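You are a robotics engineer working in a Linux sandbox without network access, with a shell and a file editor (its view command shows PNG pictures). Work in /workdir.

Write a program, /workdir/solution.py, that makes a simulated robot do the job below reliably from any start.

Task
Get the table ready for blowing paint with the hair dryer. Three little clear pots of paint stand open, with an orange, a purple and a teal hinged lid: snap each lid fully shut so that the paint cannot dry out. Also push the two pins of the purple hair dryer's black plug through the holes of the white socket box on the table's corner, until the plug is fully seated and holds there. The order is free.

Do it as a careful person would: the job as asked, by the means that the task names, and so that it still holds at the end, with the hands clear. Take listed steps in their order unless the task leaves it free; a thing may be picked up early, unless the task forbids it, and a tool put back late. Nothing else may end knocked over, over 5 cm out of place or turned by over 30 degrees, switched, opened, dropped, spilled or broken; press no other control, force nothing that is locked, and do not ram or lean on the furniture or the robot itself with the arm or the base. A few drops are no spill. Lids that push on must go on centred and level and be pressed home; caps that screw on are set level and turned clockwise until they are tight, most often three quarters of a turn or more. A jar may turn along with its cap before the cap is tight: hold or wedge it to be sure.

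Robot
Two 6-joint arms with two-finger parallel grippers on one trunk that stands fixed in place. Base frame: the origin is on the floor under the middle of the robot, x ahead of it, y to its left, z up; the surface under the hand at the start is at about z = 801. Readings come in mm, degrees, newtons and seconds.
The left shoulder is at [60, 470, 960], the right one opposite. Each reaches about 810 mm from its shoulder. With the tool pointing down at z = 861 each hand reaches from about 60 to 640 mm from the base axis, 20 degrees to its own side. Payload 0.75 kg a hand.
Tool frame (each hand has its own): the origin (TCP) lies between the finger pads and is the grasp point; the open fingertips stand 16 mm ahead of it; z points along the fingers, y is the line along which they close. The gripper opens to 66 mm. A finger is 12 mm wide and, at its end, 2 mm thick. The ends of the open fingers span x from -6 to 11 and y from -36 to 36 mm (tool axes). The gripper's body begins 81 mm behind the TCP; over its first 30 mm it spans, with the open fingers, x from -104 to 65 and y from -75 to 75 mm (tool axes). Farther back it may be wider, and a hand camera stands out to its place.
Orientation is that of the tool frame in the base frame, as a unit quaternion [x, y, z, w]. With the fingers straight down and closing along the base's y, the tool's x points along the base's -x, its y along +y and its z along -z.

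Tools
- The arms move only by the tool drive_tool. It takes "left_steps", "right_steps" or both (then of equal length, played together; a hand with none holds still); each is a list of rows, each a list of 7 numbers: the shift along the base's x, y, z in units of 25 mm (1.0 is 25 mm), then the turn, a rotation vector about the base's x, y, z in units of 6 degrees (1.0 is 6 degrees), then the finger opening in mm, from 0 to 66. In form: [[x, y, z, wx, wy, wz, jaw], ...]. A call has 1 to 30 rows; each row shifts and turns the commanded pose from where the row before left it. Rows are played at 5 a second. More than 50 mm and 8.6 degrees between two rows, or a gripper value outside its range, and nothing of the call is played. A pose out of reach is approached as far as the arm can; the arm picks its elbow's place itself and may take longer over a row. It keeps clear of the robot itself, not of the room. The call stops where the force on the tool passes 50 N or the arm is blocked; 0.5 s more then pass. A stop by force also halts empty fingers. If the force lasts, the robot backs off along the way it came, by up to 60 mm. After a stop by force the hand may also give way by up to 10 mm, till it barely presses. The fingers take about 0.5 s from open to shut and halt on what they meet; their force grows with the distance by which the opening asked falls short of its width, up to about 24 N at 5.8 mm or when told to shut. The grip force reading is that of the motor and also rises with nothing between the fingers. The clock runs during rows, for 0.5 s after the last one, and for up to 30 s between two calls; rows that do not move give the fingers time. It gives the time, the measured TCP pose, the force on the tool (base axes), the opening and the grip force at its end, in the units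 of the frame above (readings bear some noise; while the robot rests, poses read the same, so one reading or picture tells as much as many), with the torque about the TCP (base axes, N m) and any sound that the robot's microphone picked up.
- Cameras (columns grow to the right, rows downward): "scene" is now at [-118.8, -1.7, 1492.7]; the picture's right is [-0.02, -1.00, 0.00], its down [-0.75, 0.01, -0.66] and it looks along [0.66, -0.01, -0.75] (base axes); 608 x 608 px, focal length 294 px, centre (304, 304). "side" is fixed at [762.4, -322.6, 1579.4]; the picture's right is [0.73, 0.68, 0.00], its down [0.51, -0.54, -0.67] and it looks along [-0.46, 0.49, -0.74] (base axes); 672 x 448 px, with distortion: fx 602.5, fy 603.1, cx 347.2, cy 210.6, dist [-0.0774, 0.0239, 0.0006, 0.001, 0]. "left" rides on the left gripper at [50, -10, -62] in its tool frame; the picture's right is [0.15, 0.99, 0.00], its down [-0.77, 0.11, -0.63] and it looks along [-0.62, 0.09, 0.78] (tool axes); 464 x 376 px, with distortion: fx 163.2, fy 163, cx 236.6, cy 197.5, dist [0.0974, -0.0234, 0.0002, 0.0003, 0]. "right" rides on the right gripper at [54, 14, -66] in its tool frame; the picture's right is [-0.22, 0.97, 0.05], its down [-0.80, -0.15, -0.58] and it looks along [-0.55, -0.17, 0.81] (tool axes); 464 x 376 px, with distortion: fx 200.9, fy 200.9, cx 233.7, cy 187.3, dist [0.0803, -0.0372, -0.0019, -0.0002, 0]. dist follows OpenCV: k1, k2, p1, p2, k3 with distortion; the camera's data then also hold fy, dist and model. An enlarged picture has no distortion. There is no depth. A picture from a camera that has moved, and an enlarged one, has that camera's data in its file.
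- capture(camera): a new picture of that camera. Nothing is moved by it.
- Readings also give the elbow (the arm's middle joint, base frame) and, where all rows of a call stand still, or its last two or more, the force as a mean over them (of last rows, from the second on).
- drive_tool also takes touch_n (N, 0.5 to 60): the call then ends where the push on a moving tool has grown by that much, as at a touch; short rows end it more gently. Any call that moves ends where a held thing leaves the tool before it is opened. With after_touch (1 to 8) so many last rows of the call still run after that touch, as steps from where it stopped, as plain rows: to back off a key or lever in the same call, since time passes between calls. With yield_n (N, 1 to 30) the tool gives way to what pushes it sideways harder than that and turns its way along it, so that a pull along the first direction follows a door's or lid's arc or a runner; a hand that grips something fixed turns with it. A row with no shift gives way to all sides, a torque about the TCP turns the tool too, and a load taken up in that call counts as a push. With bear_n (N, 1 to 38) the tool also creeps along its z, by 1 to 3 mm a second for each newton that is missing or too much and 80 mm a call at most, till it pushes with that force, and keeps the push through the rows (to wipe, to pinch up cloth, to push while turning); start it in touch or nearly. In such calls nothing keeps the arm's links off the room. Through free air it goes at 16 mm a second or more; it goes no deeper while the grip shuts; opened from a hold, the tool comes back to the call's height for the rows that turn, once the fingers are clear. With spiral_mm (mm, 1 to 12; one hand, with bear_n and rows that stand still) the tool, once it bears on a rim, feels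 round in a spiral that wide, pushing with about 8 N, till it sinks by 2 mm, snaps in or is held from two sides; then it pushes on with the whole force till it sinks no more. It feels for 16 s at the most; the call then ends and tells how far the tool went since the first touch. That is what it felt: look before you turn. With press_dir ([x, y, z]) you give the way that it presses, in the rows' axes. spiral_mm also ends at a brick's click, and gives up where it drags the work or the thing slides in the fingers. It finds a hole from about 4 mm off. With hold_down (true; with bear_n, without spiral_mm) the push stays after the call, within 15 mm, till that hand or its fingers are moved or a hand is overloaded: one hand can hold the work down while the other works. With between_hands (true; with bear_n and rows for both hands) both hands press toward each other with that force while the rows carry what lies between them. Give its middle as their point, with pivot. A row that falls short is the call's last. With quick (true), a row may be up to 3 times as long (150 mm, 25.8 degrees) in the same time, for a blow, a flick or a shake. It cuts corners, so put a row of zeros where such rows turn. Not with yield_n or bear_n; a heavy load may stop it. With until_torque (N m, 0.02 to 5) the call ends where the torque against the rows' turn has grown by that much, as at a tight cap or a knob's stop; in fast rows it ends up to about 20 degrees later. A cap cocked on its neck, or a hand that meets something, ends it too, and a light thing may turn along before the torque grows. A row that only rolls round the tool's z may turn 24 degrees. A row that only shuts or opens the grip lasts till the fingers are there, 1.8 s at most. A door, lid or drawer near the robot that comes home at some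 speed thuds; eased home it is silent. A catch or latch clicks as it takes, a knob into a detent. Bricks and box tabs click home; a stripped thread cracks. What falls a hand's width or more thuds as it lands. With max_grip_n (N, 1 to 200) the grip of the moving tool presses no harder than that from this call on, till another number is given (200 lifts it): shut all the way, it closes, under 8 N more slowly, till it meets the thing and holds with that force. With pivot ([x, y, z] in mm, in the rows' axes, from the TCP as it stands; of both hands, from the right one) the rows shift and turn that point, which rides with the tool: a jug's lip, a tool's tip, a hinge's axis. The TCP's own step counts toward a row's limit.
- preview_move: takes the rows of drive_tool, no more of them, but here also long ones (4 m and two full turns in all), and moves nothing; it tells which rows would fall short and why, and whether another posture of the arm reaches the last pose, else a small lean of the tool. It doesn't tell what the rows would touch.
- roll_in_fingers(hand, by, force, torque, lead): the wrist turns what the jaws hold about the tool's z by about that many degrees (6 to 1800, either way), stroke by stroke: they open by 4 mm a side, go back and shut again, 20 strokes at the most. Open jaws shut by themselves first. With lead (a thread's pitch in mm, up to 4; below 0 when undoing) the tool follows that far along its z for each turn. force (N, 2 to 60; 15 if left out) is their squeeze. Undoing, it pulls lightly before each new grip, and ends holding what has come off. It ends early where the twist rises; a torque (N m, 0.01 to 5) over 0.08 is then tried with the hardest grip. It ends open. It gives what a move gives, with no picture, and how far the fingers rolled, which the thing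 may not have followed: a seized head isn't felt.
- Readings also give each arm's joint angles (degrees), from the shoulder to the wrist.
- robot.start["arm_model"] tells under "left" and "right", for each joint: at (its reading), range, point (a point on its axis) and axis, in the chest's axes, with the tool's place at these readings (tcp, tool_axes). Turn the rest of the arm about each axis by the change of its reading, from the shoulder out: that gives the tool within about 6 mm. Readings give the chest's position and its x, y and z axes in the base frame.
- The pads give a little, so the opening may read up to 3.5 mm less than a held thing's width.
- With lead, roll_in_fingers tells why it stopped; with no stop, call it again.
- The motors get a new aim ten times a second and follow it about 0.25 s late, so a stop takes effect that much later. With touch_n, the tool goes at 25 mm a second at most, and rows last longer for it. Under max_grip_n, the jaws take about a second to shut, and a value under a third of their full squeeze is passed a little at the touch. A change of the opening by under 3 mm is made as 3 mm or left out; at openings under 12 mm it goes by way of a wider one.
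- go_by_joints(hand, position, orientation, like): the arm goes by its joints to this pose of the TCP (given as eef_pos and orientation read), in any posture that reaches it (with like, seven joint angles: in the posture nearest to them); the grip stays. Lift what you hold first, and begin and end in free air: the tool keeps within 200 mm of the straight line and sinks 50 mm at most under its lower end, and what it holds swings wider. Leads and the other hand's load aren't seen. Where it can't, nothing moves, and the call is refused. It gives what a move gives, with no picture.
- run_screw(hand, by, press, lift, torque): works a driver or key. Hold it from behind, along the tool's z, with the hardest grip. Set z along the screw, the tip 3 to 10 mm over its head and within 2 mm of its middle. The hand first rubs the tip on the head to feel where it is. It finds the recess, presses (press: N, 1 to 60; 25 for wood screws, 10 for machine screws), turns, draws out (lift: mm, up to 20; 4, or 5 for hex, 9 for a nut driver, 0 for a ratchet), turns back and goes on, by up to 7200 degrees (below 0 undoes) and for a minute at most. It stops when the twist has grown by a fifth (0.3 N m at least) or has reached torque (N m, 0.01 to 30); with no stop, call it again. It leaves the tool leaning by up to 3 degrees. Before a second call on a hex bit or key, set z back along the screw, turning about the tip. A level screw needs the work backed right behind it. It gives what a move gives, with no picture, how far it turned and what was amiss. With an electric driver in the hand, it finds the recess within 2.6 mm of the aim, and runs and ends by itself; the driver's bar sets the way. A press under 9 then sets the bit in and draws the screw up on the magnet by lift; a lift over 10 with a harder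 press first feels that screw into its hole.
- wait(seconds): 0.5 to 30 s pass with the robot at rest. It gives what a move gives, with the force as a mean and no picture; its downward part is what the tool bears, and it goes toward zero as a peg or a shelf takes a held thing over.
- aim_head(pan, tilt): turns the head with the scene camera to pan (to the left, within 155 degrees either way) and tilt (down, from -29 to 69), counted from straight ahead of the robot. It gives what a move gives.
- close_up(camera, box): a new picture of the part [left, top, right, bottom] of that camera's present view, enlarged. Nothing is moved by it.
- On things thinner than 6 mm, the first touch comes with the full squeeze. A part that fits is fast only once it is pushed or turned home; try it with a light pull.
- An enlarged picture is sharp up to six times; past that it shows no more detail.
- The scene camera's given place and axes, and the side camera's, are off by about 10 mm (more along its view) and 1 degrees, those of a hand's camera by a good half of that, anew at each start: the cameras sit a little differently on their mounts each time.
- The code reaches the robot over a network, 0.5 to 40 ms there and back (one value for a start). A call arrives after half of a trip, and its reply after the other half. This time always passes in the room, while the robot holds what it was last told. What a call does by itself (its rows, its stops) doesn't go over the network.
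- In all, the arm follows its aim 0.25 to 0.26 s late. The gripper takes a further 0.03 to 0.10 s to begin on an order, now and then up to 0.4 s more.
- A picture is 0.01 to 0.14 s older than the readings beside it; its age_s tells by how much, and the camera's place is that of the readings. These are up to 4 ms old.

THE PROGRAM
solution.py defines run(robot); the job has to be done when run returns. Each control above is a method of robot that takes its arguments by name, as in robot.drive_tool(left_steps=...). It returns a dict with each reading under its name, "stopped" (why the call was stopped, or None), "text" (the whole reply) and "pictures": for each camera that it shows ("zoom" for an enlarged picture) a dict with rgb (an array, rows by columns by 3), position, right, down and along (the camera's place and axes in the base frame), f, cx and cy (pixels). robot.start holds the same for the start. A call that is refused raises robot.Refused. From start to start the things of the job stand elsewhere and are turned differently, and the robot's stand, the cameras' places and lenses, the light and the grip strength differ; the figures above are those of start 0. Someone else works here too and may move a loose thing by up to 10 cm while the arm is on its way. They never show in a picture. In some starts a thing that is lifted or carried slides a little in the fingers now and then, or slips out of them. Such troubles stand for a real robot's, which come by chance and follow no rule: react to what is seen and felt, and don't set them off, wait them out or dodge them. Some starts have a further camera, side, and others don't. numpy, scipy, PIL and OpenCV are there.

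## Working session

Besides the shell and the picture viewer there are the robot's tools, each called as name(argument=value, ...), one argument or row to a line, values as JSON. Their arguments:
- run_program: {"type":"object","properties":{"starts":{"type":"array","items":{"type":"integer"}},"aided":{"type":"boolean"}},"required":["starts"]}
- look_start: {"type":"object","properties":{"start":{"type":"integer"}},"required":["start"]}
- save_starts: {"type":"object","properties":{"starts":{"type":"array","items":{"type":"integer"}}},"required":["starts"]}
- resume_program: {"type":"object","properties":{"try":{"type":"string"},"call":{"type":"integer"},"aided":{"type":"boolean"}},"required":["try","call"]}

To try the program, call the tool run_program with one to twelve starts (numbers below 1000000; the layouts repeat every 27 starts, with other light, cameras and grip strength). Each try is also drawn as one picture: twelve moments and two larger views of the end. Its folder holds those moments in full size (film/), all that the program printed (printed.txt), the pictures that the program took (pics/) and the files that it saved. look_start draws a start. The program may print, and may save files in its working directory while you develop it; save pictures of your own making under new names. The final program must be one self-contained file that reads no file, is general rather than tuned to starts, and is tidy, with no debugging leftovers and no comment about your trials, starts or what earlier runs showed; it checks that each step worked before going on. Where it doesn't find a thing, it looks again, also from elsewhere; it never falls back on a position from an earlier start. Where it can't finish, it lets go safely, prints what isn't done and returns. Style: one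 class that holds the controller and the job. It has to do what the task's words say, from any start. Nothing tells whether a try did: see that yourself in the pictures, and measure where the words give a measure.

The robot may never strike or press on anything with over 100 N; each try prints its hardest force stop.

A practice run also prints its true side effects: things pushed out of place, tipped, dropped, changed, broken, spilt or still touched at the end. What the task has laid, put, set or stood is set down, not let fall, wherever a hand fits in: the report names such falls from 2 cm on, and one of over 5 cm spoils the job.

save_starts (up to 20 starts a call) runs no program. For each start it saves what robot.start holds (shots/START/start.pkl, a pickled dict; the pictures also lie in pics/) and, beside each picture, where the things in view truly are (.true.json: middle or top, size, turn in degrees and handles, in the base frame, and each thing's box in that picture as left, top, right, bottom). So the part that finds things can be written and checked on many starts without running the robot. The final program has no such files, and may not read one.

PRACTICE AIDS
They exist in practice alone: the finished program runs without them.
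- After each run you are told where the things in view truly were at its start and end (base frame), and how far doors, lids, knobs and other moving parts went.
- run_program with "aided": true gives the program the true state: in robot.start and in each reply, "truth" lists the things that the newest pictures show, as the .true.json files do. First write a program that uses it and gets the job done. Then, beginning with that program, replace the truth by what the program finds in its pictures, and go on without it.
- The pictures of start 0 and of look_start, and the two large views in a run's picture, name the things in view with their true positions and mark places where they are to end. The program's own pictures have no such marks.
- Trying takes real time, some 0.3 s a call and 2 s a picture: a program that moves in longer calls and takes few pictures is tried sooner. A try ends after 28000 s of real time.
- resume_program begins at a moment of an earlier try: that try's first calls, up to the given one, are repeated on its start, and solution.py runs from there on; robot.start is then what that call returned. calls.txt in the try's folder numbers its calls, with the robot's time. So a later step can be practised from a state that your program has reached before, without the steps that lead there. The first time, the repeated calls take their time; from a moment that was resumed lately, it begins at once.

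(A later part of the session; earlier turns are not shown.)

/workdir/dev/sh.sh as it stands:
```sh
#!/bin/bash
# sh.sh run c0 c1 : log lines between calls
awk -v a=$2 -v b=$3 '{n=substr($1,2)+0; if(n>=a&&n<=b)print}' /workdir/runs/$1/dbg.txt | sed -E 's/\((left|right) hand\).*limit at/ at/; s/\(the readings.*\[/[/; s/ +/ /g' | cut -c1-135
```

run_program(
  starts=[100,101,102,103,104,105,106,107,108,109,110,111],
)

```text
start 100: the program ran to its end; ended at 284 s after 179 calls; force stops 2, the hardest at 62 N; side effects: none; picture: runs/028_start100/film.png
truly, at the start (base frame, mm): orange pot lid middle [445.0, -22.0, 870.0], turned to 110.4 degrees (shut 0.0, open 130.0); purple pot lid middle [585.0, 218.0, 871.0], turned to 107.5 degrees (shut 0.0, open 130.0); teal pot lid middle [396.0, 221.0, 872.0], turned to 96.8 degrees (shut 0.0, open 130.0); hair dryer plug middle [621.0, -308.0, 819.0], turned -4.0 degrees; table socket middle [367.0, -265.0, 837.0], turned 92.0 degrees; bottle cap middle [393.0, 386.0, 951.0], turned 48.0 degrees; teal-lidded pot middle [428.0, 220.0, 823.0], turned 87.0 degrees; red paint bottle middle [393.0, 386.0, 879.0], turned 48.0 degrees; timer dial middle [385.0, -6.0, 851.0], turned to 0.0 degrees (shut 0.0, open 355.0); bottle cap middle [377.0, 489.0, 951.0], turned 87.0 degrees; kitchen timer middle [385.0, -6.0, 820.0], turned 71.0 degrees; orange-lidded pot middle [468.0, 8.0, 823.0], turned 141.0 degrees; purple-lidded pot middle [617.0, 200.0, 823.0], turned 62.0 degrees; yellow paint bottle middle [377.0, 489.0, 879.0], turned 87.0 degrees; hair dryer middle [616.0, -26.0, 826.0], turned 100.0 degrees; bottle cap middle [342.0, 592.0, 951.0], turned 59.0 degrees
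truly, at the end (base frame, mm): orange pot lid middle [468.0, 8.0, 845.0], turned to -0.0 degrees (shut 0.0, open 130.0); purple pot lid middle [616.0, 200.0, 845.0], turned to -0.0 degrees (shut 0.0, open 130.0); teal pot lid middle [426.0, 220.0, 845.0], turned to -0.0 degrees (shut 0.0, open 130.0); hair dryer plug middle [367.0, -265.0, 850.0], turned 92.0 degrees; table socket middle [367.0, -265.0, 837.0], turned 92.0 degrees; bottle cap middle [377.0, 489.0, 951.0], turned 87.0 degrees; bottle cap middle [393.0, 386.0, 951.0], turned 48.0 degrees; bottle cap middle [342.0, 592.0, 951.0], turned 59.0 degrees; bottle cap middle [348.0, 675.0, 951.0], turned 49.0 degrees; yellow paint bottle middle [377.0, 489.0, 879.0], turned 87.0 degrees; red paint bottle middle [393.0, 386.0, 879.0], turned 48.0 degrees; blue paint bottle middle [342.0, 592.0, 879.0], turned 59.0 degrees; bottle cap middle [384.0, 763.0, 951.0], turned 103.0 degrees; green paint bottle middle [348.0, 675.0, 879.0], turned 49.0 degrees; black paint bottle middle [384.0, 763.0, 879.0], turned 103.0 degrees; teal-lidded pot middle [424.0, 220.0, 823.0], turned 88.0 degrees
truly, parts that move: orange pot lid turns from 0 (shut) to 130 (open) degrees: 110.4 at the start, -0 to 110.4 on the way, -0 at the end; purple pot lid turns from 0 (shut) to 130 (open) degrees: 107.5 at the start, -0 to 107.5 on the way, -0 at the end; teal pot lid turns from 0 (shut) to 130 (open) degrees: 96.8 at the start, -0 to 96.8 on the way, -0 at the end; timer dial turns from 0 (shut) to 355 (open) degrees: 0 at the start, 0 to 0 on the way, 0 at the end; hair dryer switch slides from 0 (shut) to 16 (open) mm: -0 at the start, -0 to -0 on the way, -0 at the end

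start 101: the program ran to its end; ended at 282 s after 191 calls; force stops 0; side effects: none; picture: runs/028_start101/film.png
truly, at the start (base frame, mm): orange pot lid middle [433.0, 129.0, 873.0], turned to 105.7 degrees (shut 0.0, open 130.0); purple pot lid middle [548.0, 230.0, 873.0], turned to 100.0 degrees (shut 0.0, open 130.0); teal pot lid middle [446.0, 229.0, 874.0], turned to 93.4 degrees (shut 0.0, open 130.0); hair dryer plug middle [440.0, -16.0, 826.0], turned -139.0 degrees; table socket middle [378.0, -210.0, 838.0], turned 93.0 degrees; bottle cap middle [377.0, 470.0, 953.0], turned 105.0 degrees; timer dial middle [353.0, 146.0, 852.0], turned to 0.0 degrees (shut 0.0, open 355.0); kitchen timer middle [353.0, 146.0, 822.0], turned 128.0 degrees; teal-lidded pot middle [475.0, 222.0, 825.0], turned 76.0 degrees; red paint bottle middle [377.0, 470.0, 881.0], turned 105.0 degrees; hair dryer middle [620.0, 35.0, 828.0], turned 101.0 degrees; orange-lidded pot middle [468.0, 131.0, 825.0], turned 93.0 degrees; pouring medium pump middle [558.0, 472.0, 1004.0], slid to -0.0 (shut 0.0, open 18.0); hair dryer cord middle [582.0, -81.0, 809.0]; bottle cap middle [314.0, 572.0, 953.0], turned 89.0 degrees; hair dryer switch middle [648.0, -14.0, 853.0], slid to -0.0 (shut 0.0, open 16.0)
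truly, at the end (base frame, mm): orange pot lid middle [468.0, 133.0, 846.0], turned to -0.0 degrees (shut 0.0, open 130.0); purple pot lid middle [575.0, 243.0, 846.0], turned to -0.0 degrees (shut 0.0, open 130.0); teal pot lid middle [468.0, 224.0, 846.0], turned to -0.0 degrees (shut 0.0, open 130.0); hair dryer plug middle [378.0, -210.0, 852.0], turned 93.0 degrees; table socket middle [378.0, -210.0, 838.0], turned 93.0 degrees; bottle cap middle [377.0, 470.0, 953.0], turned 105.0 degrees; bottle cap middle [390.0, 598.0, 953.0], turned 43.0 degrees; pouring medium pump middle [558.0, 472.0, 1004.0], slid to -0.0 (shut 0.0, open 18.0); bottle cap middle [314.0, 572.0, 953.0], turned 89.0 degrees; red paint bottle middle [377.0, 470.0, 881.0], turned 105.0 degrees; blue paint bottle middle [390.0, 598.0, 881.0], turned 43.0 degrees; yellow paint bottle middle [314.0, 572.0, 881.0], turned 89.0 degrees; bottle cap middle [343.0, 732.0, 953.0], turned 13.0 degrees; pouring medium bottle middle [547.0, 456.0, 891.0], turned 146.0 degrees; green paint bottle middle [343.0, 732.0, 881.0], turned 13.0 degrees; bottle cap middle [388.0, 814.0, 953.0], turned 133.0 degrees
truly, parts that move: orange pot lid turns from 0 (shut) to 130 (open) degrees: 105.7 at the start, -0 to 105.7 on the way, -0 at the end; purple pot lid turns from 0 (shut) to 130 (open) degrees: 100 at the start, -0 to 100 on the way, -0 at the end; teal pot lid turns from 0 (shut) to 130 (open) degrees: 93.4 at the start, -0 to 93.4 on the way, -0 at the end; timer dial turns from 0 (shut) to 355 (open) degrees: 0 at the start, 0 to 0 on the way, 0 at the end; pouring medium pump slides from 0 (shut) to 18 (open) mm: -0 at the start, -0 to -0 on the way, -0 at the end; hair dryer switch slides from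 0 (shut) to 16 (open) mm: -0 at the start, -0 to -0 on the way, -0 at the end

start 102: the program ran to its end; ended at 220 s after 156 calls; force stops 0; side effects: none; picture: runs/028_start102/film.png
truly, at the start (base frame, mm): orange pot lid middle [448.0, 208.0, 866.0], turned to 91.3 degrees (shut 0.0, open 130.0); purple pot lid middle [479.0, 315.0, 865.0], turned to 104.6 degrees (shut 0.0, open 130.0); teal pot lid middle [383.0, 345.0, 865.0], turned to 104.3 degrees (shut 0.0, open 130.0); hair dryer plug middle [337.0, -32.0, 818.0], turned 163.0 degrees; table socket middle [374.0, -174.0, 831.0], turned 95.0 degrees; bottle cap middle [351.0, 475.0, 945.0], turned 68.0 degrees; bottle cap middle [288.0, 546.0, 945.0], turned 100.0 degrees; timer dial middle [406.0, 140.0, 845.0], turned to 0.0 degrees (shut 0.0, open 355.0); pouring medium pump middle [566.0, 445.0, 996.0], slid to -0.0 (shut 0.0, open 18.0); kitchen timer middle [406.0, 140.0, 814.0], turned 153.0 degrees; red paint bottle middle [351.0, 475.0, 873.0], turned 68.0 degrees; hair dryer middle [608.0, 79.0, 820.0], turned 103.0 degrees; bottle cap middle [346.0, 641.0, 945.0], turned 35.0 degrees; yellow paint bottle middle [288.0, 546.0, 873.0], turned 100.0 degrees; teal-lidded pot middle [415.0, 331.0, 817.0], turned 66.0 degrees; hair dryer cord middle [582.0, -57.0, 802.0]
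truly, at the end (base frame, mm): orange pot lid middle [477.0, 214.0, 839.0], turned to -0.0 degrees (shut 0.0, open 130.0); purple pot lid middle [508.0, 301.0, 839.0], turned to -0.0 degrees (shut 0.0, open 130.0); teal pot lid middle [415.0, 331.0, 839.0], turned to -0.0 degrees (shut 0.0, open 130.0); hair dryer plug middle [374.0, -174.0, 844.0], turned 95.0 degrees; table socket middle [374.0, -174.0, 831.0], turned 95.0 degrees; bottle cap middle [351.0, 475.0, 945.0], turned 68.0 degrees; bottle cap middle [288.0, 546.0, 945.0], turned 100.0 degrees; pouring medium pump middle [566.0, 445.0, 996.0], slid to -0.0 (shut 0.0, open 18.0); bottle cap middle [346.0, 641.0, 945.0], turned 35.0 degrees; red paint bottle middle [351.0, 475.0, 873.0], turned 68.0 degrees; yellow paint bottle middle [288.0, 546.0, 873.0], turned 100.0 degrees; blue paint bottle middle [346.0, 641.0, 873.0], turned 35.0 degrees; bottle cap middle [310.0, 750.0, 945.0], turned 80.0 degrees; pouring medium bottle middle [584.0, 454.0, 884.0], turned -64.0 degrees; teal-lidded pot middle [413.0, 331.0, 817.0], turned 66.0 degrees; green paint bottle middle [310.0, 750.0, 873.0], turned 80.0 degrees
truly, parts that move: orange pot lid turns from 0 (shut) to 130 (open) degrees: 91.3 at the start, -0 to 91.3 on the way, -0 at the end; purple pot lid turns from 0 (shut) to 130 (open) degrees: 104.6 at the start, -0 to 104.6 on the way, -0 at the end; teal pot lid turns from 0 (shut) to 130 (open) degrees: 104.3 at the start, -0 to 104.3 on the way, -0 at the end; timer dial turns from 0 (shut) to 355 (open) degrees: 0 at the start, 0 to 0 on the way, 0 at the end; pouring medium pump slides from 0 (shut) to 18 (open) mm: -0 at the start, -0 to -0 on the way, -0 at the end; hair dryer switch slides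 from 0 (shut) to 16 (open) mm: -0 at the start, -0 to -0 on the way, -0 at the end

start 103: the program ran to its end; ended at 234 s after 163 calls; force stops 0; side effects: none; picture: runs/028_start103/film.png
truly, at the start (base frame, mm): orange pot lid middle [450.0, 103.0, 860.0], turned to 108.5 degrees (shut 0.0, open 130.0); purple pot lid middle [524.0, 191.0, 860.0], turned to 107.1 degrees (shut 0.0, open 130.0); teal pot lid middle [407.0, 207.0, 861.0], turned to 100.0 degrees (shut 0.0, open 130.0); hair dryer plug middle [495.0, -179.0, 813.0], turned -103.0 degrees; table socket middle [348.0, -260.0, 826.0], turned 88.0 degrees; timer dial middle [380.0, 95.0, 839.0], turned to 0.0 degrees (shut 0.0, open 355.0); kitchen timer middle [380.0, 95.0, 809.0], turned 98.0 degrees; bottle cap middle [386.0, 372.0, 940.0], turned 102.0 degrees; hair dryer middle [612.0, -38.0, 815.0], turned 96.0 degrees; orange-lidded pot middle [487.0, 99.0, 812.0], turned 85.0 degrees; red paint bottle middle [386.0, 372.0, 868.0], turned 102.0 degrees; hair dryer cord middle [572.0, -161.0, 796.0]; hair dryer switch middle [635.0, -90.0, 840.0], slid to -0.0 (shut 0.0, open 16.0); teal-lidded pot middle [432.0, 229.0, 812.0], turned 131.0 degrees; bottle cap middle [389.0, 477.0, 940.0], turned 101.0 degrees; purple-lidded pot middle [560.0, 195.0, 812.0], turned 96.0 degrees
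truly, at the end (base frame, mm): orange pot lid middle [486.0, 101.0, 834.0], turned to -0.0 degrees (shut 0.0, open 130.0); purple pot lid middle [559.0, 196.0, 834.0], turned to -0.0 degrees (shut 0.0, open 130.0); teal pot lid middle [431.0, 231.0, 834.0], turned to -0.0 degrees (shut 0.0, open 130.0); hair dryer plug middle [348.0, -260.0, 839.0], turned 88.0 degrees; table socket middle [348.0, -260.0, 826.0], turned 88.0 degrees; bottle cap middle [389.0, 477.0, 940.0], turned 101.0 degrees; bottle cap middle [405.0, 564.0, 940.0], turned 139.0 degrees; bottle cap middle [386.0, 372.0, 940.0], turned 102.0 degrees; bottle cap middle [359.0, 702.0, 940.0], turned 51.0 degrees; yellow paint bottle middle [389.0, 477.0, 868.0], turned 101.0 degrees; blue paint bottle middle [405.0, 564.0, 868.0], turned 139.0 degrees; bottle cap middle [444.0, 727.0, 940.0], turned 49.0 degrees; red paint bottle middle [386.0, 372.0, 868.0], turned 102.0 degrees; green paint bottle middle [359.0, 702.0, 868.0], turned 51.0 degrees; black paint bottle middle [444.0, 727.0, 868.0], turned 49.0 degrees; teal-lidded pot middle [429.0, 230.0, 812.0], turned 132.0 degrees
truly, parts that move: orange pot lid turns from 0 (shut) to 130 (open) degrees: 108.5 at the start, -0 to 108.5 on the way, -0 at the end; purple pot lid turns from 0 (shut) to 130 (open) degrees: 107.1 at the start, -0 to 107.1 on the way, -0 at the end; teal pot lid turns from 0 (shut) to 130 (open) degrees: 100 at the start, -0 to 100 on the way, -0 at the end; timer dial turns from 0 (shut) to 355 (open) degrees: 0 at the start, 0 to 0 on the way, 0 at the end; hair dryer switch slides from 0 (shut) to 16 (open) mm: -0 at the start, -0 to -0 on the way, -0 at the end

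start 104: the program ran to its end; ended at 238 s after 173 calls; force stops 1, the hardest at 56 N; side effects: none; picture: runs/028_start104/film.png
truly, at the start (base frame, mm): orange pot lid middle [437.0, 114.0, 871.0], turned to 96.0 degrees (shut 0.0, open 130.0); purple pot lid middle [559.0, 210.0, 871.0], turned to 100.0 degrees (shut 0.0, open 130.0); teal pot lid middle [418.0, 306.0, 871.0], turned to 103.2 degrees (shut 0.0, open 130.0); hair dryer plug middle [454.0, -172.0, 823.0], turned 124.0 degrees; table socket middle [385.0, -220.0, 836.0], turned 93.0 degrees; bottle cap middle [384.0, 445.0, 950.0], turned 41.0 degrees; timer dial middle [373.0, 120.0, 850.0], turned to 0.0 degrees (shut 0.0, open 355.0); red paint bottle middle [384.0, 445.0, 878.0], turned 41.0 degrees; teal-lidded pot middle [440.0, 279.0, 822.0], turned 40.0 degrees; kitchen timer middle [373.0, 120.0, 819.0], turned 127.0 degrees; bottle cap middle [384.0, 535.0, 950.0], turned 167.0 degrees; orange-lidded pot middle [464.0, 98.0, 822.0], turned 59.0 degrees; yellow paint bottle middle [384.0, 535.0, 878.0], turned 167.0 degrees; purple-lidded pot middle [587.0, 226.0, 822.0], turned 120.0 degrees; hair dryer middle [630.0, 23.0, 826.0], turned 101.0 degrees; bottle cap middle [337.0, 636.0, 950.0], turned 111.0 degrees
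truly, at the end (base frame, mm): orange pot lid middle [458.0, 101.0, 844.0], turned to -0.0 degrees (shut 0.0, open 130.0); purple pot lid middle [586.0, 229.0, 844.0], turned to -0.0 degrees (shut 0.0, open 130.0); teal pot lid middle [438.0, 280.0, 844.0], turned to -0.0 degrees (shut 0.0, open 130.0); hair dryer plug middle [385.0, -220.0, 850.0], turned 93.0 degrees; table socket middle [385.0, -220.0, 836.0], turned 93.0 degrees; bottle cap middle [384.0, 535.0, 950.0], turned 167.0 degrees; bottle cap middle [384.0, 445.0, 950.0], turned 41.0 degrees; bottle cap middle [337.0, 636.0, 950.0], turned 111.0 degrees; yellow paint bottle middle [384.0, 535.0, 878.0], turned 167.0 degrees; red paint bottle middle [384.0, 445.0, 878.0], turned 41.0 degrees; bottle cap middle [366.0, 728.0, 950.0], turned 19.0 degrees; blue paint bottle middle [337.0, 636.0, 878.0], turned 111.0 degrees; green paint bottle middle [366.0, 728.0, 878.0], turned 19.0 degrees; teal-lidded pot middle [437.0, 281.0, 822.0], turned 40.0 degrees; black paint bottle middle [322.0, 801.0, 878.0], turned 75.0 degrees
truly, parts that move: orange pot lid turns from 0 (shut) to 130 (open) degrees: 96 at the start, -0 to 96 on the way, -0 at the end; purple pot lid turns from 0 (shut) to 130 (open) degrees: 100 at the start, -0 to 100 on the way, -0 at the end; teal pot lid turns from 0 (shut) to 130 (open) degrees: 103.2 at the start, -0 to 103.2 on the way, -0 at the end; timer dial turns from 0 (shut) to 355 (open) degrees: 0 at the start, 0 to 0 on the way, 0 at the end; hair dryer switch slides from 0 (shut) to 16 (open) mm: -0 at the start, -0 to -0 on the way, -0 at the end

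start 105: the program ran to its end; ended at 235 s after 165 calls; force stops 1, the hardest at 51 N; side effects: none; picture: runs/028_start105/film.png
truly, at the start (base frame, mm): orange pot lid middle [436.0, 122.0, 877.0], turned to 107.7 degrees (shut 0.0, open 130.0); purple pot lid middle [553.0, 190.0, 877.0], turned to 108.0 degrees (shut 0.0, open 130.0); teal pot lid middle [455.0, 209.0, 879.0], turned to 93.4 degrees (shut 0.0, open 130.0); hair dryer plug middle [337.0, -144.0, 831.0], turned -174.0 degrees; table socket middle [348.0, -228.0, 843.0], turned 87.0 degrees; bottle cap middle [422.0, 438.0, 958.0], turned 130.0 degrees; timer dial middle [389.0, 105.0, 857.0], turned to 0.0 degrees (shut 0.0, open 355.0); kitchen timer middle [389.0, 105.0, 826.0], turned 79.0 degrees; teal-lidded pot middle [485.0, 208.0, 829.0], turned 88.0 degrees; red paint bottle middle [422.0, 438.0, 886.0], turned 130.0 degrees; orange-lidded pot middle [473.0, 126.0, 829.0], turned 96.0 degrees; bottle cap middle [402.0, 534.0, 958.0], turned 89.0 degrees; hair dryer middle [617.0, -11.0, 833.0], turned 95.0 degrees; pouring medium pump middle [631.0, 392.0, 1009.0], slid to -0.0 (shut 0.0, open 18.0); purple-lidded pot middle [584.0, 170.0, 829.0], turned 58.0 degrees; pouring medium bottle middle [613.0, 386.0, 896.0], turned 108.0 degrees
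truly, at the end (base frame, mm): orange pot lid middle [474.0, 127.0, 851.0], turned to -0.0 degrees (shut 0.0, open 130.0); purple pot lid middle [581.0, 171.0, 851.0], turned to -0.0 degrees (shut 0.0, open 130.0); teal pot lid middle [485.0, 209.0, 851.0], turned to -0.0 degrees (shut 0.0, open 130.0); hair dryer plug middle [348.0, -228.0, 857.0], turned 87.0 degrees; table socket middle [348.0, -228.0, 843.0], turned 87.0 degrees; bottle cap middle [402.0, 534.0, 958.0], turned 89.0 degrees; bottle cap middle [422.0, 438.0, 958.0], turned 130.0 degrees; bottle cap middle [373.0, 614.0, 958.0], turned 37.0 degrees; yellow paint bottle middle [402.0, 534.0, 886.0], turned 89.0 degrees; bottle cap middle [421.0, 709.0, 958.0], turned 66.0 degrees; red paint bottle middle [422.0, 438.0, 886.0], turned 130.0 degrees; pouring medium pump middle [631.0, 392.0, 1009.0], slid to -0.0 (shut 0.0, open 18.0); blue paint bottle middle [373.0, 614.0, 886.0], turned 37.0 degrees; green paint bottle middle [421.0, 709.0, 886.0], turned 66.0 degrees; bottle cap middle [398.0, 791.0, 958.0], turned 100.0 degrees; pouring medium bottle middle [613.0, 386.0, 896.0], turned 108.0 degrees
truly, parts that move: orange pot lid turns from 0 (shut) to 130 (open) degrees: 107.7 at the start, -0 to 107.7 on the way, -0 at the end; purple pot lid turns from 0 (shut) to 130 (open) degrees: 108 at the start, -0 to 108 on the way, -0 at the end; teal pot lid turns from 0 (shut) to 130 (open) degrees: 93.4 at the start, -0 to 93.4 on the way, -0 at the end; timer dial turns from 0 (shut) to 355 (open) degrees: 0 at the start, 0 to 0 on the way, 0 at the end; pouring medium pump slides from 0 (shut) to 18 (open) mm: -0 at the start, -0 to -0 on the way, -0 at the end; hair dryer switch slides from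 0 (shut) to 16 (open) mm: -0 at the start, -0 to -0 on the way, -0 at the end

start 106: the program ran to its end; ended at 219 s after 154 calls; force stops 2, the hardest at 51 N; side effects: none; picture: runs/028_start106/film.png
truly, at the start (base frame, mm): orange pot lid middle [488.0, 152.0, 873.0], turned to 105.4 degrees (shut 0.0, open 130.0); purple pot lid middle [569.0, 241.0, 872.0], turned to 110.1 degrees (shut 0.0, open 130.0); teal pot lid middle [427.0, 238.0, 872.0], turned to 109.8 degrees (shut 0.0, open 130.0); hair dryer plug middle [530.0, -252.0, 826.0], turned 173.0 degrees; table socket middle [371.0, -205.0, 839.0], turned 87.0 degrees; timer dial middle [390.0, 122.0, 853.0], turned to 0.0 degrees (shut 0.0, open 355.0); kitchen timer middle [390.0, 122.0, 822.0], turned 81.0 degrees; hair dryer middle [640.0, 10.0, 828.0], turned 95.0 degrees; bottle cap middle [450.0, 462.0, 953.0], turned 139.0 degrees; teal-lidded pot middle [459.0, 218.0, 825.0], turned 58.0 degrees; orange-lidded pot middle [521.0, 166.0, 825.0], turned 113.0 degrees; hair dryer switch middle [662.0, -43.0, 853.0], slid to -0.0 (shut 0.0, open 16.0); hair dryer cord middle [626.0, -169.0, 809.0]; red paint bottle middle [450.0, 462.0, 881.0], turned 139.0 degrees; bottle cap middle [438.0, 545.0, 953.0], turned 132.0 degrees; purple-lidded pot middle [607.0, 247.0, 825.0], turned 99.0 degrees
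truly, at the end (base frame, mm): orange pot lid middle [521.0, 162.0, 847.0], turned to -0.0 degrees (shut 0.0, open 130.0); purple pot lid middle [607.0, 244.0, 847.0], turned to -0.0 degrees (shut 0.0, open 130.0); teal pot lid middle [458.0, 218.0, 847.0], turned to -0.0 degrees (shut 0.0, open 130.0); hair dryer plug middle [371.0, -205.0, 852.0], turned 87.0 degrees; table socket middle [371.0, -205.0, 839.0], turned 87.0 degrees; bottle cap middle [438.0, 545.0, 953.0], turned 132.0 degrees; bottle cap middle [450.0, 462.0, 953.0], turned 139.0 degrees; bottle cap middle [439.0, 632.0, 953.0], turned 114.0 degrees; yellow paint bottle middle [438.0, 545.0, 881.0], turned 132.0 degrees; red paint bottle middle [450.0, 462.0, 881.0], turned 139.0 degrees; blue paint bottle middle [439.0, 632.0, 881.0], turned 114.0 degrees; green paint bottle middle [414.0, 775.0, 881.0], turned 63.0 degrees; black paint bottle middle [499.0, 795.0, 881.0], turned 116.0 degrees; pouring medium pump middle [763.0, 325.0, 1004.0], slid to -0.0 (shut 0.0, open 18.0); teal-lidded pot middle [457.0, 219.0, 825.0], turned 58.0 degrees
truly, parts that move: orange pot lid turns from 0 (shut) to 130 (open) degrees: 105.4 at the start, -0 to 105.4 on the way, -0 at the end; purple pot lid turns from 0 (shut) to 130 (open) degrees: 110.1 at the start, -0 to 110.1 on the way, -0 at the end; teal pot lid turns from 0 (shut) to 130 (open) degrees: 109.8 at the start, -0 to 109.8 on the way, -0 at the end; timer dial turns from 0 (shut) to 355 (open) degrees: 0 at the start, 0 to 0 on the way, 0 at the end; hair dryer switch slides from 0 (shut) to 16 (open) mm: -0 at the start, -0 to -0 on the way, -0 at the end; pouring medium pump slides from 0 (shut) to 18 (open) mm: -0 at the start, -0 to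 -0 on the way, -0 at the end

start 107: the program ran to its end; ended at 232 s after 164 calls; force stops 0; side effects: none; picture: runs/028_start107/film.png
truly, at the start (base frame, mm): orange pot lid middle [479.0, 98.0, 878.0], turned to 90.7 degrees (shut 0.0, open 130.0); purple pot lid middle [502.0, 205.0, 878.0], turned to 96.5 degrees (shut 0.0, open 130.0); teal pot lid middle [410.0, 250.0, 878.0], turned to 100.0 degrees (shut 0.0, open 130.0); hair dryer plug middle [433.0, -167.0, 830.0], turned -22.0 degrees; table socket middle [323.0, -264.0, 843.0], turned 85.0 degrees; bottle cap middle [402.0, 364.0, 957.0], turned 61.0 degrees; timer dial middle [362.0, 87.0, 856.0], turned to 0.0 degrees (shut 0.0, open 355.0); teal-lidded pot middle [430.0, 224.0, 829.0], turned 37.0 degrees; red paint bottle middle [402.0, 364.0, 885.0], turned 61.0 degrees; kitchen timer middle [362.0, 87.0, 826.0], turned 115.0 degrees; purple-lidded pot middle [525.0, 183.0, 829.0], turned 46.0 degrees; pouring medium pump middle [584.0, 365.0, 1008.0], slid to -0.0 (shut 0.0, open 18.0); bottle cap middle [394.0, 469.0, 957.0], turned 146.0 degrees; hair dryer middle [599.0, -58.0, 832.0], turned 93.0 degrees; orange-lidded pot middle [500.0, 78.0, 829.0], turned 46.0 degrees; yellow paint bottle middle [394.0, 469.0, 885.0], turned 146.0 degrees
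truly, at the end (base frame, mm): orange pot lid middle [501.0, 78.0, 851.0], turned to -0.0 degrees (shut 0.0, open 130.0); purple pot lid middle [523.0, 183.0, 851.0], turned to -0.0 degrees (shut 0.0, open 130.0); teal pot lid middle [427.0, 226.0, 851.0], turned to -0.0 degrees (shut 0.0, open 130.0); hair dryer plug middle [323.0, -264.0, 856.0], turned 85.0 degrees; table socket middle [323.0, -264.0, 843.0], turned 85.0 degrees; bottle cap middle [394.0, 469.0, 957.0], turned 146.0 degrees; bottle cap middle [454.0, 545.0, 957.0], turned 26.0 degrees; bottle cap middle [402.0, 364.0, 957.0], turned 61.0 degrees; bottle cap middle [458.0, 631.0, 957.0], turned 24.0 degrees; pouring medium pump middle [584.0, 365.0, 1008.0], slid to -0.0 (shut 0.0, open 18.0); yellow paint bottle middle [394.0, 469.0, 885.0], turned 146.0 degrees; blue paint bottle middle [454.0, 545.0, 885.0], turned 26.0 degrees; bottle cap middle [452.0, 736.0, 957.0], turned 62.0 degrees; red paint bottle middle [402.0, 364.0, 885.0], turned 61.0 degrees; green paint bottle middle [458.0, 631.0, 885.0], turned 24.0 degrees; pouring medium bottle middle [574.0, 383.0, 896.0], turned 28.0 degrees
truly, parts that move: orange pot lid turns from 0 (shut) to 130 (open) degrees: 90.7 at the start, -0 to 90.7 on the way, -0 at the end; purple pot lid turns from 0 (shut) to 130 (open) degrees: 96.5 at the start, -0 to 96.5 on the way, -0 at the end; teal pot lid turns from 0 (shut) to 130 (open) degrees: 100 at the start, -0 to 100 on the way, -0 at the end; timer dial turns from 0 (shut) to 355 (open) degrees: 0 at the start, 0 to 0 on the way, 0 at the end; pouring medium pump slides from 0 (shut) to 18 (open) mm: -0 at the start, -0 to -0 on the way, -0 at the end; hair dryer switch slides from 0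 (shut) to 16 (open) mm: -0 at the start, -0 to -0 on the way, -0 at the end

start 108: the program ran to its end; ended at 216 s after 151 calls; force stops 0; side effects: none; picture: runs/028_start108/film.png
truly, at the start (base frame, mm): orange pot lid middle [407.0, 120.0, 870.0], turned to 100.0 degrees (shut 0.0, open 130.0); purple pot lid middle [471.0, 275.0, 870.0], turned to 100.0 degrees (shut 0.0, open 130.0); teal pot lid middle [366.0, 228.0, 869.0], turned to 108.6 degrees (shut 0.0, open 130.0); hair dryer plug middle [459.0, -65.0, 822.0], turned 103.0 degrees; table socket middle [379.0, -171.0, 835.0], turned 96.0 degrees; bottle cap middle [358.0, 508.0, 949.0], turned 51.0 degrees; timer dial middle [344.0, 103.0, 849.0], turned to 0.0 degrees (shut 0.0, open 355.0); red paint bottle middle [358.0, 508.0, 877.0], turned 51.0 degrees; kitchen timer middle [344.0, 103.0, 818.0], turned 132.0 degrees; teal-lidded pot middle [392.0, 255.0, 821.0], turned 135.0 degrees; bottle cap middle [336.0, 597.0, 949.0], turned 128.0 degrees; purple-lidded pot middle [504.0, 272.0, 821.0], turned 86.0 degrees; orange-lidded pot middle [437.0, 134.0, 821.0], turned 115.0 degrees; hair dryer middle [610.0, 84.0, 824.0], turned 104.0 degrees; yellow paint bottle middle [336.0, 597.0, 877.0], turned 128.0 degrees; bottle cap middle [374.0, 667.0, 949.0], turned 74.0 degrees
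truly, at the end (base frame, mm): orange pot lid middle [434.0, 136.0, 843.0], turned to -0.0 degrees (shut 0.0, open 130.0); purple pot lid middle [504.0, 273.0, 843.0], turned to -0.0 degrees (shut 0.0, open 130.0); teal pot lid middle [389.0, 257.0, 843.0], turned to -0.0 degrees (shut 0.0, open 130.0); hair dryer plug middle [379.0, -171.0, 848.0], turned 96.0 degrees; table socket middle [379.0, -171.0, 835.0], turned 96.0 degrees; bottle cap middle [358.0, 508.0, 949.0], turned 51.0 degrees; bottle cap middle [336.0, 597.0, 949.0], turned 128.0 degrees; bottle cap middle [374.0, 667.0, 949.0], turned 74.0 degrees; red paint bottle middle [358.0, 508.0, 877.0], turned 51.0 degrees; yellow paint bottle middle [336.0, 597.0, 877.0], turned 128.0 degrees; blue paint bottle middle [374.0, 667.0, 877.0], turned 74.0 degrees; bottle cap middle [288.0, 771.0, 949.0], turned 92.0 degrees; purple-lidded pot middle [502.0, 273.0, 821.0], turned 86.0 degrees; pouring medium pump middle [789.0, 456.0, 1000.0], slid to -0.0 (shut 0.0, open 18.0); teal-lidded pot middle [387.0, 256.0, 821.0], turned 136.0 degrees; green paint bottle middle [288.0, 771.0, 877.0], turned 92.0 degrees
truly, parts that move: orange pot lid turns from 0 (shut) to 130 (open) degrees: 100 at the start, -0 to 100 on the way, -0 at the end; purple pot lid turns from 0 (shut) to 130 (open) degrees: 100 at the start, -0 to 100 on the way, -0 at the end; teal pot lid turns from 0 (shut) to 130 (open) degrees: 108.6 at the start, -0 to 108.6 on the way, -0 at the end; timer dial turns from 0 (shut) to 355 (open) degrees: 0 at the start, 0 to 0 on the way, 0 at the end; hair dryer switch slides from 0 (shut) to 16 (open) mm: -0 at the start, -0 to -0 on the way, -0 at the end; pouring medium pump slides from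 0 (shut) to 18 (open) mm: -0 at the start, -0 to -0 on the way, -0 at the end

start 109: the program ran to its end; ended at 229 s after 165 calls; force stops 2, the hardest at 52 N; side effects: none; picture: runs/028_start109/film.png
truly, at the start (base frame, mm): orange pot lid middle [461.0, 102.0, 869.0], turned to 100.0 degrees (shut 0.0, open 130.0); purple pot lid middle [620.0, 180.0, 870.0], turned to 90.0 degrees (shut 0.0, open 130.0); teal pot lid middle [439.0, 236.0, 870.0], turned to 89.9 degrees (shut 0.0, open 130.0); hair dryer plug middle [446.0, -298.0, 822.0], turned 130.0 degrees; table socket middle [372.0, -263.0, 834.0], turned 87.0 degrees; timer dial middle [420.0, 66.0, 848.0], turned to 0.0 degrees (shut 0.0, open 355.0); bottle cap middle [437.0, 358.0, 949.0], turned 75.0 degrees; kitchen timer middle [420.0, 66.0, 817.0], turned 92.0 degrees; hair dryer middle [640.0, -46.0, 824.0], turned 95.0 degrees; orange-lidded pot middle [494.0, 101.0, 820.0], turned 90.0 degrees; red paint bottle middle [437.0, 358.0, 877.0], turned 75.0 degrees; teal-lidded pot middle [466.0, 228.0, 820.0], turned 74.0 degrees; hair dryer switch middle [663.0, -98.0, 849.0], slid to -0.0 (shut 0.0, open 16.0); hair dryer cord middle [612.0, -234.0, 805.0]; bottle cap middle [425.0, 510.0, 949.0], turned 82.0 degrees; yellow paint bottle middle [425.0, 510.0, 877.0], turned 82.0 degrees
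truly, at the end (base frame, mm): orange pot lid middle [493.0, 101.0, 842.0], turned to -0.0 degrees (shut 0.0, open 130.0); purple pot lid middle [632.0, 159.0, 842.0], turned to -0.0 degrees (shut 0.0, open 130.0); teal pot lid middle [464.0, 230.0, 842.0], turned to -0.0 degrees (shut 0.0, open 130.0); hair dryer plug middle [372.0, -262.0, 848.0], turned 87.0 degrees; table socket middle [372.0, -263.0, 834.0], turned 87.0 degrees; bottle cap middle [425.0, 510.0, 949.0], turned 82.0 degrees; bottle cap middle [475.0, 609.0, 949.0], turned 106.0 degrees; bottle cap middle [437.0, 358.0, 949.0], turned 75.0 degrees; bottle cap middle [406.0, 660.0, 949.0], turned 66.0 degrees; yellow paint bottle middle [425.0, 510.0, 877.0], turned 82.0 degrees; blue paint bottle middle [475.0, 609.0, 877.0], turned 106.0 degrees; red paint bottle middle [437.0, 358.0, 877.0], turned 75.0 degrees; bottle cap middle [467.0, 731.0, 949.0], turned 83.0 degrees; green paint bottle middle [406.0, 660.0, 877.0], turned 66.0 degrees; black paint bottle middle [467.0, 731.0, 877.0], turned 83.0 degrees; teal-lidded pot middle [462.0, 230.0, 820.0], turned 75.0 degrees
truly, parts that move: orange pot lid turns from 0 (shut) to 130 (open) degrees: 100 at the start, -0 to 100 on the way, -0 at the end; purple pot lid turns from 0 (shut) to 130 (open) degrees: 90 at the start, -0 to 90 on the way, -0 at the end; teal pot lid turns from 0 (shut) to 130 (open) degrees: 89.9 at the start, -0 to 89.9 on the way, -0 at the end; timer dial turns from 0 (shut) to 355 (open) degrees: 0 at the start, 0 to 0 on the way, 0 at the end; hair dryer switch slides from 0 (shut) to 16 (open) mm: -0 at the start, -0 to -0 on the way, -0 at the end

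start 110: the program ran to its end; ended at 233 s after 156 calls; force stops 0; side effects: none; picture: runs/028_start110/film.png
truly, at the start (base frame, mm): orange pot lid middle [476.0, 16.0, 875.0], turned to 91.6 degrees (shut 0.0, open 130.0); purple pot lid middle [605.0, 241.0, 875.0], turned to 100.0 degrees (shut 0.0, open 130.0); teal pot lid middle [458.0, 169.0, 875.0], turned to 91.8 degrees (shut 0.0, open 130.0); hair dryer plug middle [385.0, -139.0, 827.0], turned -150.0 degrees; table socket middle [380.0, -230.0, 839.0], turned 87.0 degrees; timer dial middle [405.0, 44.0, 853.0], turned to 0.0 degrees (shut 0.0, open 355.0); kitchen timer middle [405.0, 44.0, 823.0], turned 156.0 degrees; teal-lidded pot middle [472.0, 143.0, 826.0], turned 28.0 degrees; orange-lidded pot middle [499.0, 34.0, 826.0], turned 127.0 degrees; bottle cap middle [462.0, 456.0, 954.0], turned 126.0 degrees; bottle cap middle [400.0, 509.0, 954.0], turned 122.0 degrees; red paint bottle middle [462.0, 456.0, 882.0], turned 126.0 degrees; hair dryer middle [647.0, -13.0, 829.0], turned 95.0 degrees; purple-lidded pot middle [626.0, 215.0, 826.0], turned 40.0 degrees; yellow paint bottle middle [400.0, 509.0, 882.0], turned 122.0 degrees; hair dryer cord middle [603.0, -162.0, 811.0]
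truly, at the end (base frame, mm): orange pot lid middle [499.0, 35.0, 847.0], turned to -0.0 degrees (shut 0.0, open 130.0); purple pot lid middle [624.0, 216.0, 847.0], turned to -0.0 degrees (shut 0.0, open 130.0); teal pot lid middle [469.0, 144.0, 847.0], turned to -0.0 degrees (shut 0.0, open 130.0); hair dryer plug middle [380.0, -230.0, 853.0], turned 87.0 degrees; table socket middle [380.0, -230.0, 839.0], turned 87.0 degrees; bottle cap middle [400.0, 509.0, 954.0], turned 122.0 degrees; bottle cap middle [462.0, 456.0, 954.0], turned 126.0 degrees; bottle cap middle [442.0, 607.0, 954.0], turned 62.0 degrees; bottle cap middle [437.0, 691.0, 954.0], turned 50.0 degrees; yellow paint bottle middle [400.0, 509.0, 882.0], turned 122.0 degrees; red paint bottle middle [462.0, 456.0, 882.0], turned 126.0 degrees; blue paint bottle middle [442.0, 607.0, 882.0], turned 62.0 degrees; green paint bottle middle [437.0, 691.0, 882.0], turned 50.0 degrees; bottle cap middle [510.0, 801.0, 954.0], turned 90.0 degrees; black paint bottle middle [510.0, 801.0, 882.0], turned 90.0 degrees; bottle cap middle [485.0, 884.0, 954.0], turned 135.0 degrees
truly, parts that move: orange pot lid turns from 0 (shut) to 130 (open) degrees: 91.6 at the start, -0 to 91.6 on the way, -0 at the end; purple pot lid turns from 0 (shut) to 130 (open) degrees: 100 at the start, -0 to 100 on the way, -0 at the end; teal pot lid turns from 0 (shut) to 130 (open) degrees: 91.8 at the start, -0 to 91.8 on the way, -0 at the end; timer dial turns from 0 (shut) to 355 (open) degrees: 0 at the start, 0 to 0 on the way, 0 at the end; hair dryer switch slides from 0 (shut) to 16 (open) mm: -0 at the start, -0 to -0 on the way, -0 at the end

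start 111: the program ran to its end; ended at 243 s after 169 calls; force stops 0; side effects: none; picture: runs/028_start111/film.png
truly, at the start (base frame, mm): orange pot lid middle [412.0, 159.0, 868.0], turned to 103.9 degrees (shut 0.0, open 130.0); purple pot lid middle [553.0, 302.0, 868.0], turned to 96.1 degrees (shut 0.0, open 130.0); teal pot lid middle [421.0, 247.0, 868.0], turned to 100.0 degrees (shut 0.0, open 130.0); hair dryer plug middle [564.0, -90.0, 820.0], turned -84.0 degrees; table socket middle [394.0, -156.0, 833.0], turned 96.0 degrees; timer dial middle [400.0, 105.0, 847.0], turned to 0.0 degrees (shut 0.0, open 355.0); kitchen timer middle [400.0, 105.0, 816.0], turned 120.0 degrees; bottle cap middle [308.0, 499.0, 947.0], turned 144.0 degrees; orange-lidded pot middle [433.0, 187.0, 819.0], turned 143.0 degrees; red paint bottle middle [308.0, 499.0, 875.0], turned 144.0 degrees; hair dryer middle [623.0, 102.0, 823.0], turned 104.0 degrees; teal-lidded pot middle [450.0, 263.0, 819.0], turned 118.0 degrees; bottle cap middle [309.0, 634.0, 947.0], turned 111.0 degrees; hair dryer cord middle [619.0, -61.0, 804.0]; hair dryer switch middle [653.0, 54.0, 847.0], slid to -0.0 (shut 0.0, open 16.0); purple-lidded pot middle [570.0, 329.0, 819.0], turned 148.0 degrees
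truly, at the end (base frame, mm): orange pot lid middle [432.0, 188.0, 841.0], turned to -0.0 degrees (shut 0.0, open 130.0); purple pot lid middle [568.0, 331.0, 841.0], turned to -0.0 degrees (shut 0.0, open 130.0); teal pot lid middle [450.0, 263.0, 841.0], turned to -0.0 degrees (shut 0.0, open 130.0); hair dryer plug middle [394.0, -156.0, 847.0], turned 97.0 degrees; table socket middle [394.0, -156.0, 833.0], turned 96.0 degrees; bottle cap middle [308.0, 499.0, 947.0], turned 144.0 degrees; bottle cap middle [309.0, 634.0, 947.0], turned 111.0 degrees; bottle cap middle [390.0, 724.0, 947.0], turned 105.0 degrees; red paint bottle middle [308.0, 499.0, 875.0], turned 144.0 degrees; bottle cap middle [297.0, 731.0, 947.0], turned 108.0 degrees; yellow paint bottle middle [309.0, 634.0, 875.0], turned 111.0 degrees; blue paint bottle middle [390.0, 724.0, 875.0], turned 105.0 degrees; green paint bottle middle [297.0, 731.0, 875.0], turned 108.0 degrees; purple-lidded pot middle [567.0, 330.0, 819.0], turned 149.0 degrees; bottle cap middle [277.0, 827.0, 947.0], turned 137.0 degrees; teal-lidded pot middle [448.0, 262.0, 819.0], turned 118.0 degrees
truly, parts that move: orange pot lid turns from 0 (shut) to 130 (open) degrees: 103.9 at the start, -0 to 103.9 on the way, -0 at the end; purple pot lid turns from 0 (shut) to 130 (open) degrees: 96.1 at the start, -0 to 96.1 on the way, -0 at the end; teal pot lid turns from 0 (shut) to 130 (open) degrees: 100 at the start, -0 to 100 on the way, -0 at the end; timer dial turns from 0 (shut) to 355 (open) degrees: 0 at the start, 0 to 0 on the way, 0 at the end; hair dryer switch slides from 0 (shut) to 16 (open) mm: -0 at the start, -0 to -0 on the way, -0 at the end
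```

```bash
cd /workdir; python dev/rs.py 028 | cut -c1-260; ls runs/028_start100 | grep -v '^v'; for s in 100 101 102 103 104 105 106 107 108 109 110 111; do ls runs/028_start$s/pics | grep -c side; done | tr '\n' ' '
```

```text
028_start100 pot0.57 sock0.60 plug0.07 scene0.36/26 fing0.68 close 0.78 ins [6.9, 14.0, 16.6, 19.5, 19.5] click#37 OK click#66 OK click@27 OK snap#160 OK
028_start101 pot0.67 sock0.63 plug0.73 scene0.69/2 fing0.62 close 0.77 ins [7.2, 13.0, 15.7, 18.3, 18.3] click@26 OK click@34 OK click@23 OK STOP#126#126 
      #126 plug: the right arm was stopped. snap#171 OK
028_start102 pot0.76 sock0.79 plug0.76 scene0.78/4 fing0.65 close 0.78 ins [5.5, 13.2, 18.3, 18.8, 19.0] click@12 OK click@18 OK click@24 OK snap#135 OK
028_start103 pot0.76 sock0.66 plug0.69 scene0.46/1 fing0.68 close 0.81 ins [9.6, 16.5, 19.0, 20.0, 19.8] click@16 OK click@39 OK click@24 OK snap#143 OK
028_start104 pot0.75 sock0.55 plug0.71 scene0.74/1 fing0.67 close 0.8 ins [-0.6, -14.7, 8.3, 14.3, 18.6, 18.7, 18.7] click@40 OK click#68 OK click@40 OK snap#152 OK
028_start105 pot0.72 sock0.71 plug0.77 scene0.67/1 fing0.73 close 0.8 ins [1.1, -14.2, 6.3, 13.7, 14.7, 19.2, 18.8] click@16 OK click@28 OK click#95 OK snap#144 OK
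028_start106 pot0.62 sock0.64 plug0.75 scene0.47/2 fing0.67 close 0.82 ins [8.4, 14.9, 17.8, 18.9, 19.2] click@24 OK click#63 OK click#89 OK snap#133 OK
028_start107 pot0.65 sock0.67 plug0.70 scene0.60/1 fing0.67 close 0.77 ins [8.0, 14.4, 18.3, 19.1, 18.9] click@14 OK click@13 OK click@31 OK snap#143 OK
028_start108 pot0.75 sock0.65 plug0.73 scene0.64/1 fing0.64 close 0.78 ins [7.6, 14.2, 17.2, 19.4, 19.7] click@26 OK click@44 OK click@15 OK snap#130 OK
028_start109 pot0.72 sock0.67 plug0.71 scene0.66/4 fing0.60 close 0.71 ins [7.5, 15.2, 18.7, 20.3, 19.9] click@42 OK click#65 OK click#96 OK snap#144 OK
028_start110 pot0.69 sock0.68 plug0.72 scene0.73/1 fing0.64 close 0.73 ins [6.1, 13.4, 14.1, 18.7, 18.6] click@17 OK click@21 OK click@24 OK snap#135 OK
028_start111 pot0.76 sock0.67 plug0.63 scene0.64/1 fing0.69 close 0.75 ins [-0.0, -14.6, 6.7, 14.3, 19.6, 20.9, 21.7] click@22 OK click@24 OK click@30 OK snap#144 OK
calls.txt
dbg.txt
film
film.png
log.pkl
pics
printed.txt
solution.py
2 2 2 2 2 2 2 2 2 2 2 2 
```

```bash
cd /workdir && dev/sh.sh 028_start101 116 130; echo; dev/sh.sh 028_start100 26 40; echo; dev/sh.sh 028_start109 56 67; sed -n 125,128p runs/028_start101/calls.txt | cut -c1-300
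```

```text
#121 plug right 0.78 [428.3 -8.1 843.9] yaw -138.8 tilt 3.3 [] 0.6s
#125 plug right 0.77 [429.7 -6.9 845.5] yaw -138.0 tilt 6.0 [] 0.3s
#125 held [4.1 0.1 7.9] [-3.9 3.5 -0.8] open 35.9
#126 !! drive_tool stopped in row 5 (right hand): the held thing left the tool; the commanded pose is now the measured one []
#126 >> Trouble in seating the plug: the right arm was stopped.

#29 close 0.83 [-0.2 -0. -0. ] [9.1]
#31 press_lid push 0.0 miss [-1.2 0.1 1.1] F [ 1.7 -2. 6.8] lean 12 
#32 press push 4 miss [-0.4 0.3 -0.2] F [ 4.1 -2.3 7.1] lean 12 
#33 press push 13 miss [-0.3 0.4 0.3] F [ 9.1 -6.7 17. ] lean 12 
#34 press push 22 miss [-0.8 0.4 0.4] F [11.6 -7.1 26.2] lean 12 
#35 press push 30 miss [-1.3 0.3 0.5] F [ 5.3 -0.7 31.8] lean 11 
#36 press push 39 miss [-2.5 1. -0.4] F [11.7 -5.4 40.2] lean 11 
#37 !! drive_tool stopped in row 2 at 57 N ['heard: click']
#40 teal left 0.79 [417. 228.4 845.3] yaw -2.6 tilt 2.8 [2.1] 0.7s
#40 >> Done: shutting the teal lid.

#58 close 0.85 [ 0.3 1.4 -2.7] [15.5]
#60 press_lid push 0.0 miss [0.5 0.1 0.7] F [ 2.8 -2.9 6. ] lean 12 
#61 press push 4 miss [-0. 0.1 0.6] F [-7.7 6.1 6.8] lean 12 
#62 press push 13 miss [0.1 0.2 0.3] F [ 14.5 -13.3 21. ] lean 12 
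#63 press push 22 miss [-0.8 0.8 0.5] F [ 7.8 -5.6 26.5] lean 11 
#64 press push 30 miss [-1.3 0.8 0.4] F [-4. 6.9 32.5] lean 11 
#65 !! drive_tool stopped in row 2 at 52 N ['heard: click']
125 188.3 s close_up
126 190.7 s drive_tool
127 192.2 s drive_tool
128 197.6 s drive_tool
```

```bash
cd /workdir && dev/sh.sh 028_start101 110 150 | cut -c1-110; dev/sh.sh 028_start101 150 175 | grep -E 'held|gap|insert' | cut -c1-110; grep -l "left the tool" runs/*/dbg.txt runs/*/printed.txt
```

```text
#113 plug right 0.83 [429. -7.8 841.6] yaw -138.2 tilt 0.8 [] 0.8s
#115 plug right 0.77 [428.1 -8.5 846. ] yaw -138.9 tilt 7.5 [] 0.6s
#121 plug right 0.78 [428.3 -8.1 843.9] yaw -138.8 tilt 3.3 [] 0.6s
#125 plug right 0.77 [429.7 -6.9 845.5] yaw -138.0 tilt 6.0 [] 0.3s
#125 held [4.1 0.1 7.9] [-3.9 3.5 -0.8] open 35.9
#126 !! drive_tool stopped in row 5 (right hand): the held thing left the tool; the commanded pose is now the 
#126 >> Trouble in seating the plug: the right arm was stopped.
#131 orange scene 0.20 [470.3 90.1 842.8] yaw -36.1 tilt 0.3 [107.4] 1.2s
#132 orange scene 0.87 [443.8 135. 863.8] yaw 4.9 tilt 1.0 [0.4] 1.0s
#133 teal scene 0.76 [449.3 227.4 855. ] yaw -12.9 tilt 2.2 [1.7] 1.2s
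#134 purple scene 0.79 [559.7 248.2 851.7] yaw 26.2 tilt 2.0 [1.1] 1.1s
#139 plug right 0.82 [428. -6.3 841.8] yaw -140.8 tilt 2.6 [] 1.0s
#143 plug right 0.73 [426.9 -6.3 843.2] yaw -141.7 tilt 2.6 [] 0.7s
#148 plug right 0.76 [427.1 -6.6 845.5] yaw -141.4 tilt 6.5 [] 0.7s
#152 held [ 3.4 0.4 11.6] [-4.4 -2.4 -0. ] open 35.9
#154 held [ 3.3 0.2 11.5] [-6. -1.4 -0.6] open 35.9
#158 held [ 3.3 0.2 11.6] [-6.1 -2.2 -1.1] open 35.9
#164 held [ 3.4 0.2 11.2] [-6.7 -1.1 -1.2] open 35.9
#168 insert_plug push 0.0 miss [-1.5 0.5 2.8] F [-0.4 0.9 10.6] lean 7 depth 7.2 
#169 insert_plug push 5 miss [-0.9 0.3 6. ] F [ 1.4 0.5 18.5] lean 7 depth 13.0 
#170 insert_plug push 15 miss [-0.8 0.3 3.3] F [ 5.1 3.8 23.8] lean 7 depth 15.7 
#171 insert_plug push 25 miss [-0.6 0.2 0.7] F [-2.8 -6.6 29. ] lean 6 depth 18.3 
#172 insert_plug push 0.0 miss [-0.1 -0. 0. ] F [10.5 10.1 9.9] lean 6 depth 18.3 
runs/012_start2/dbg.txt
runs/028_start101/dbg.txt
```

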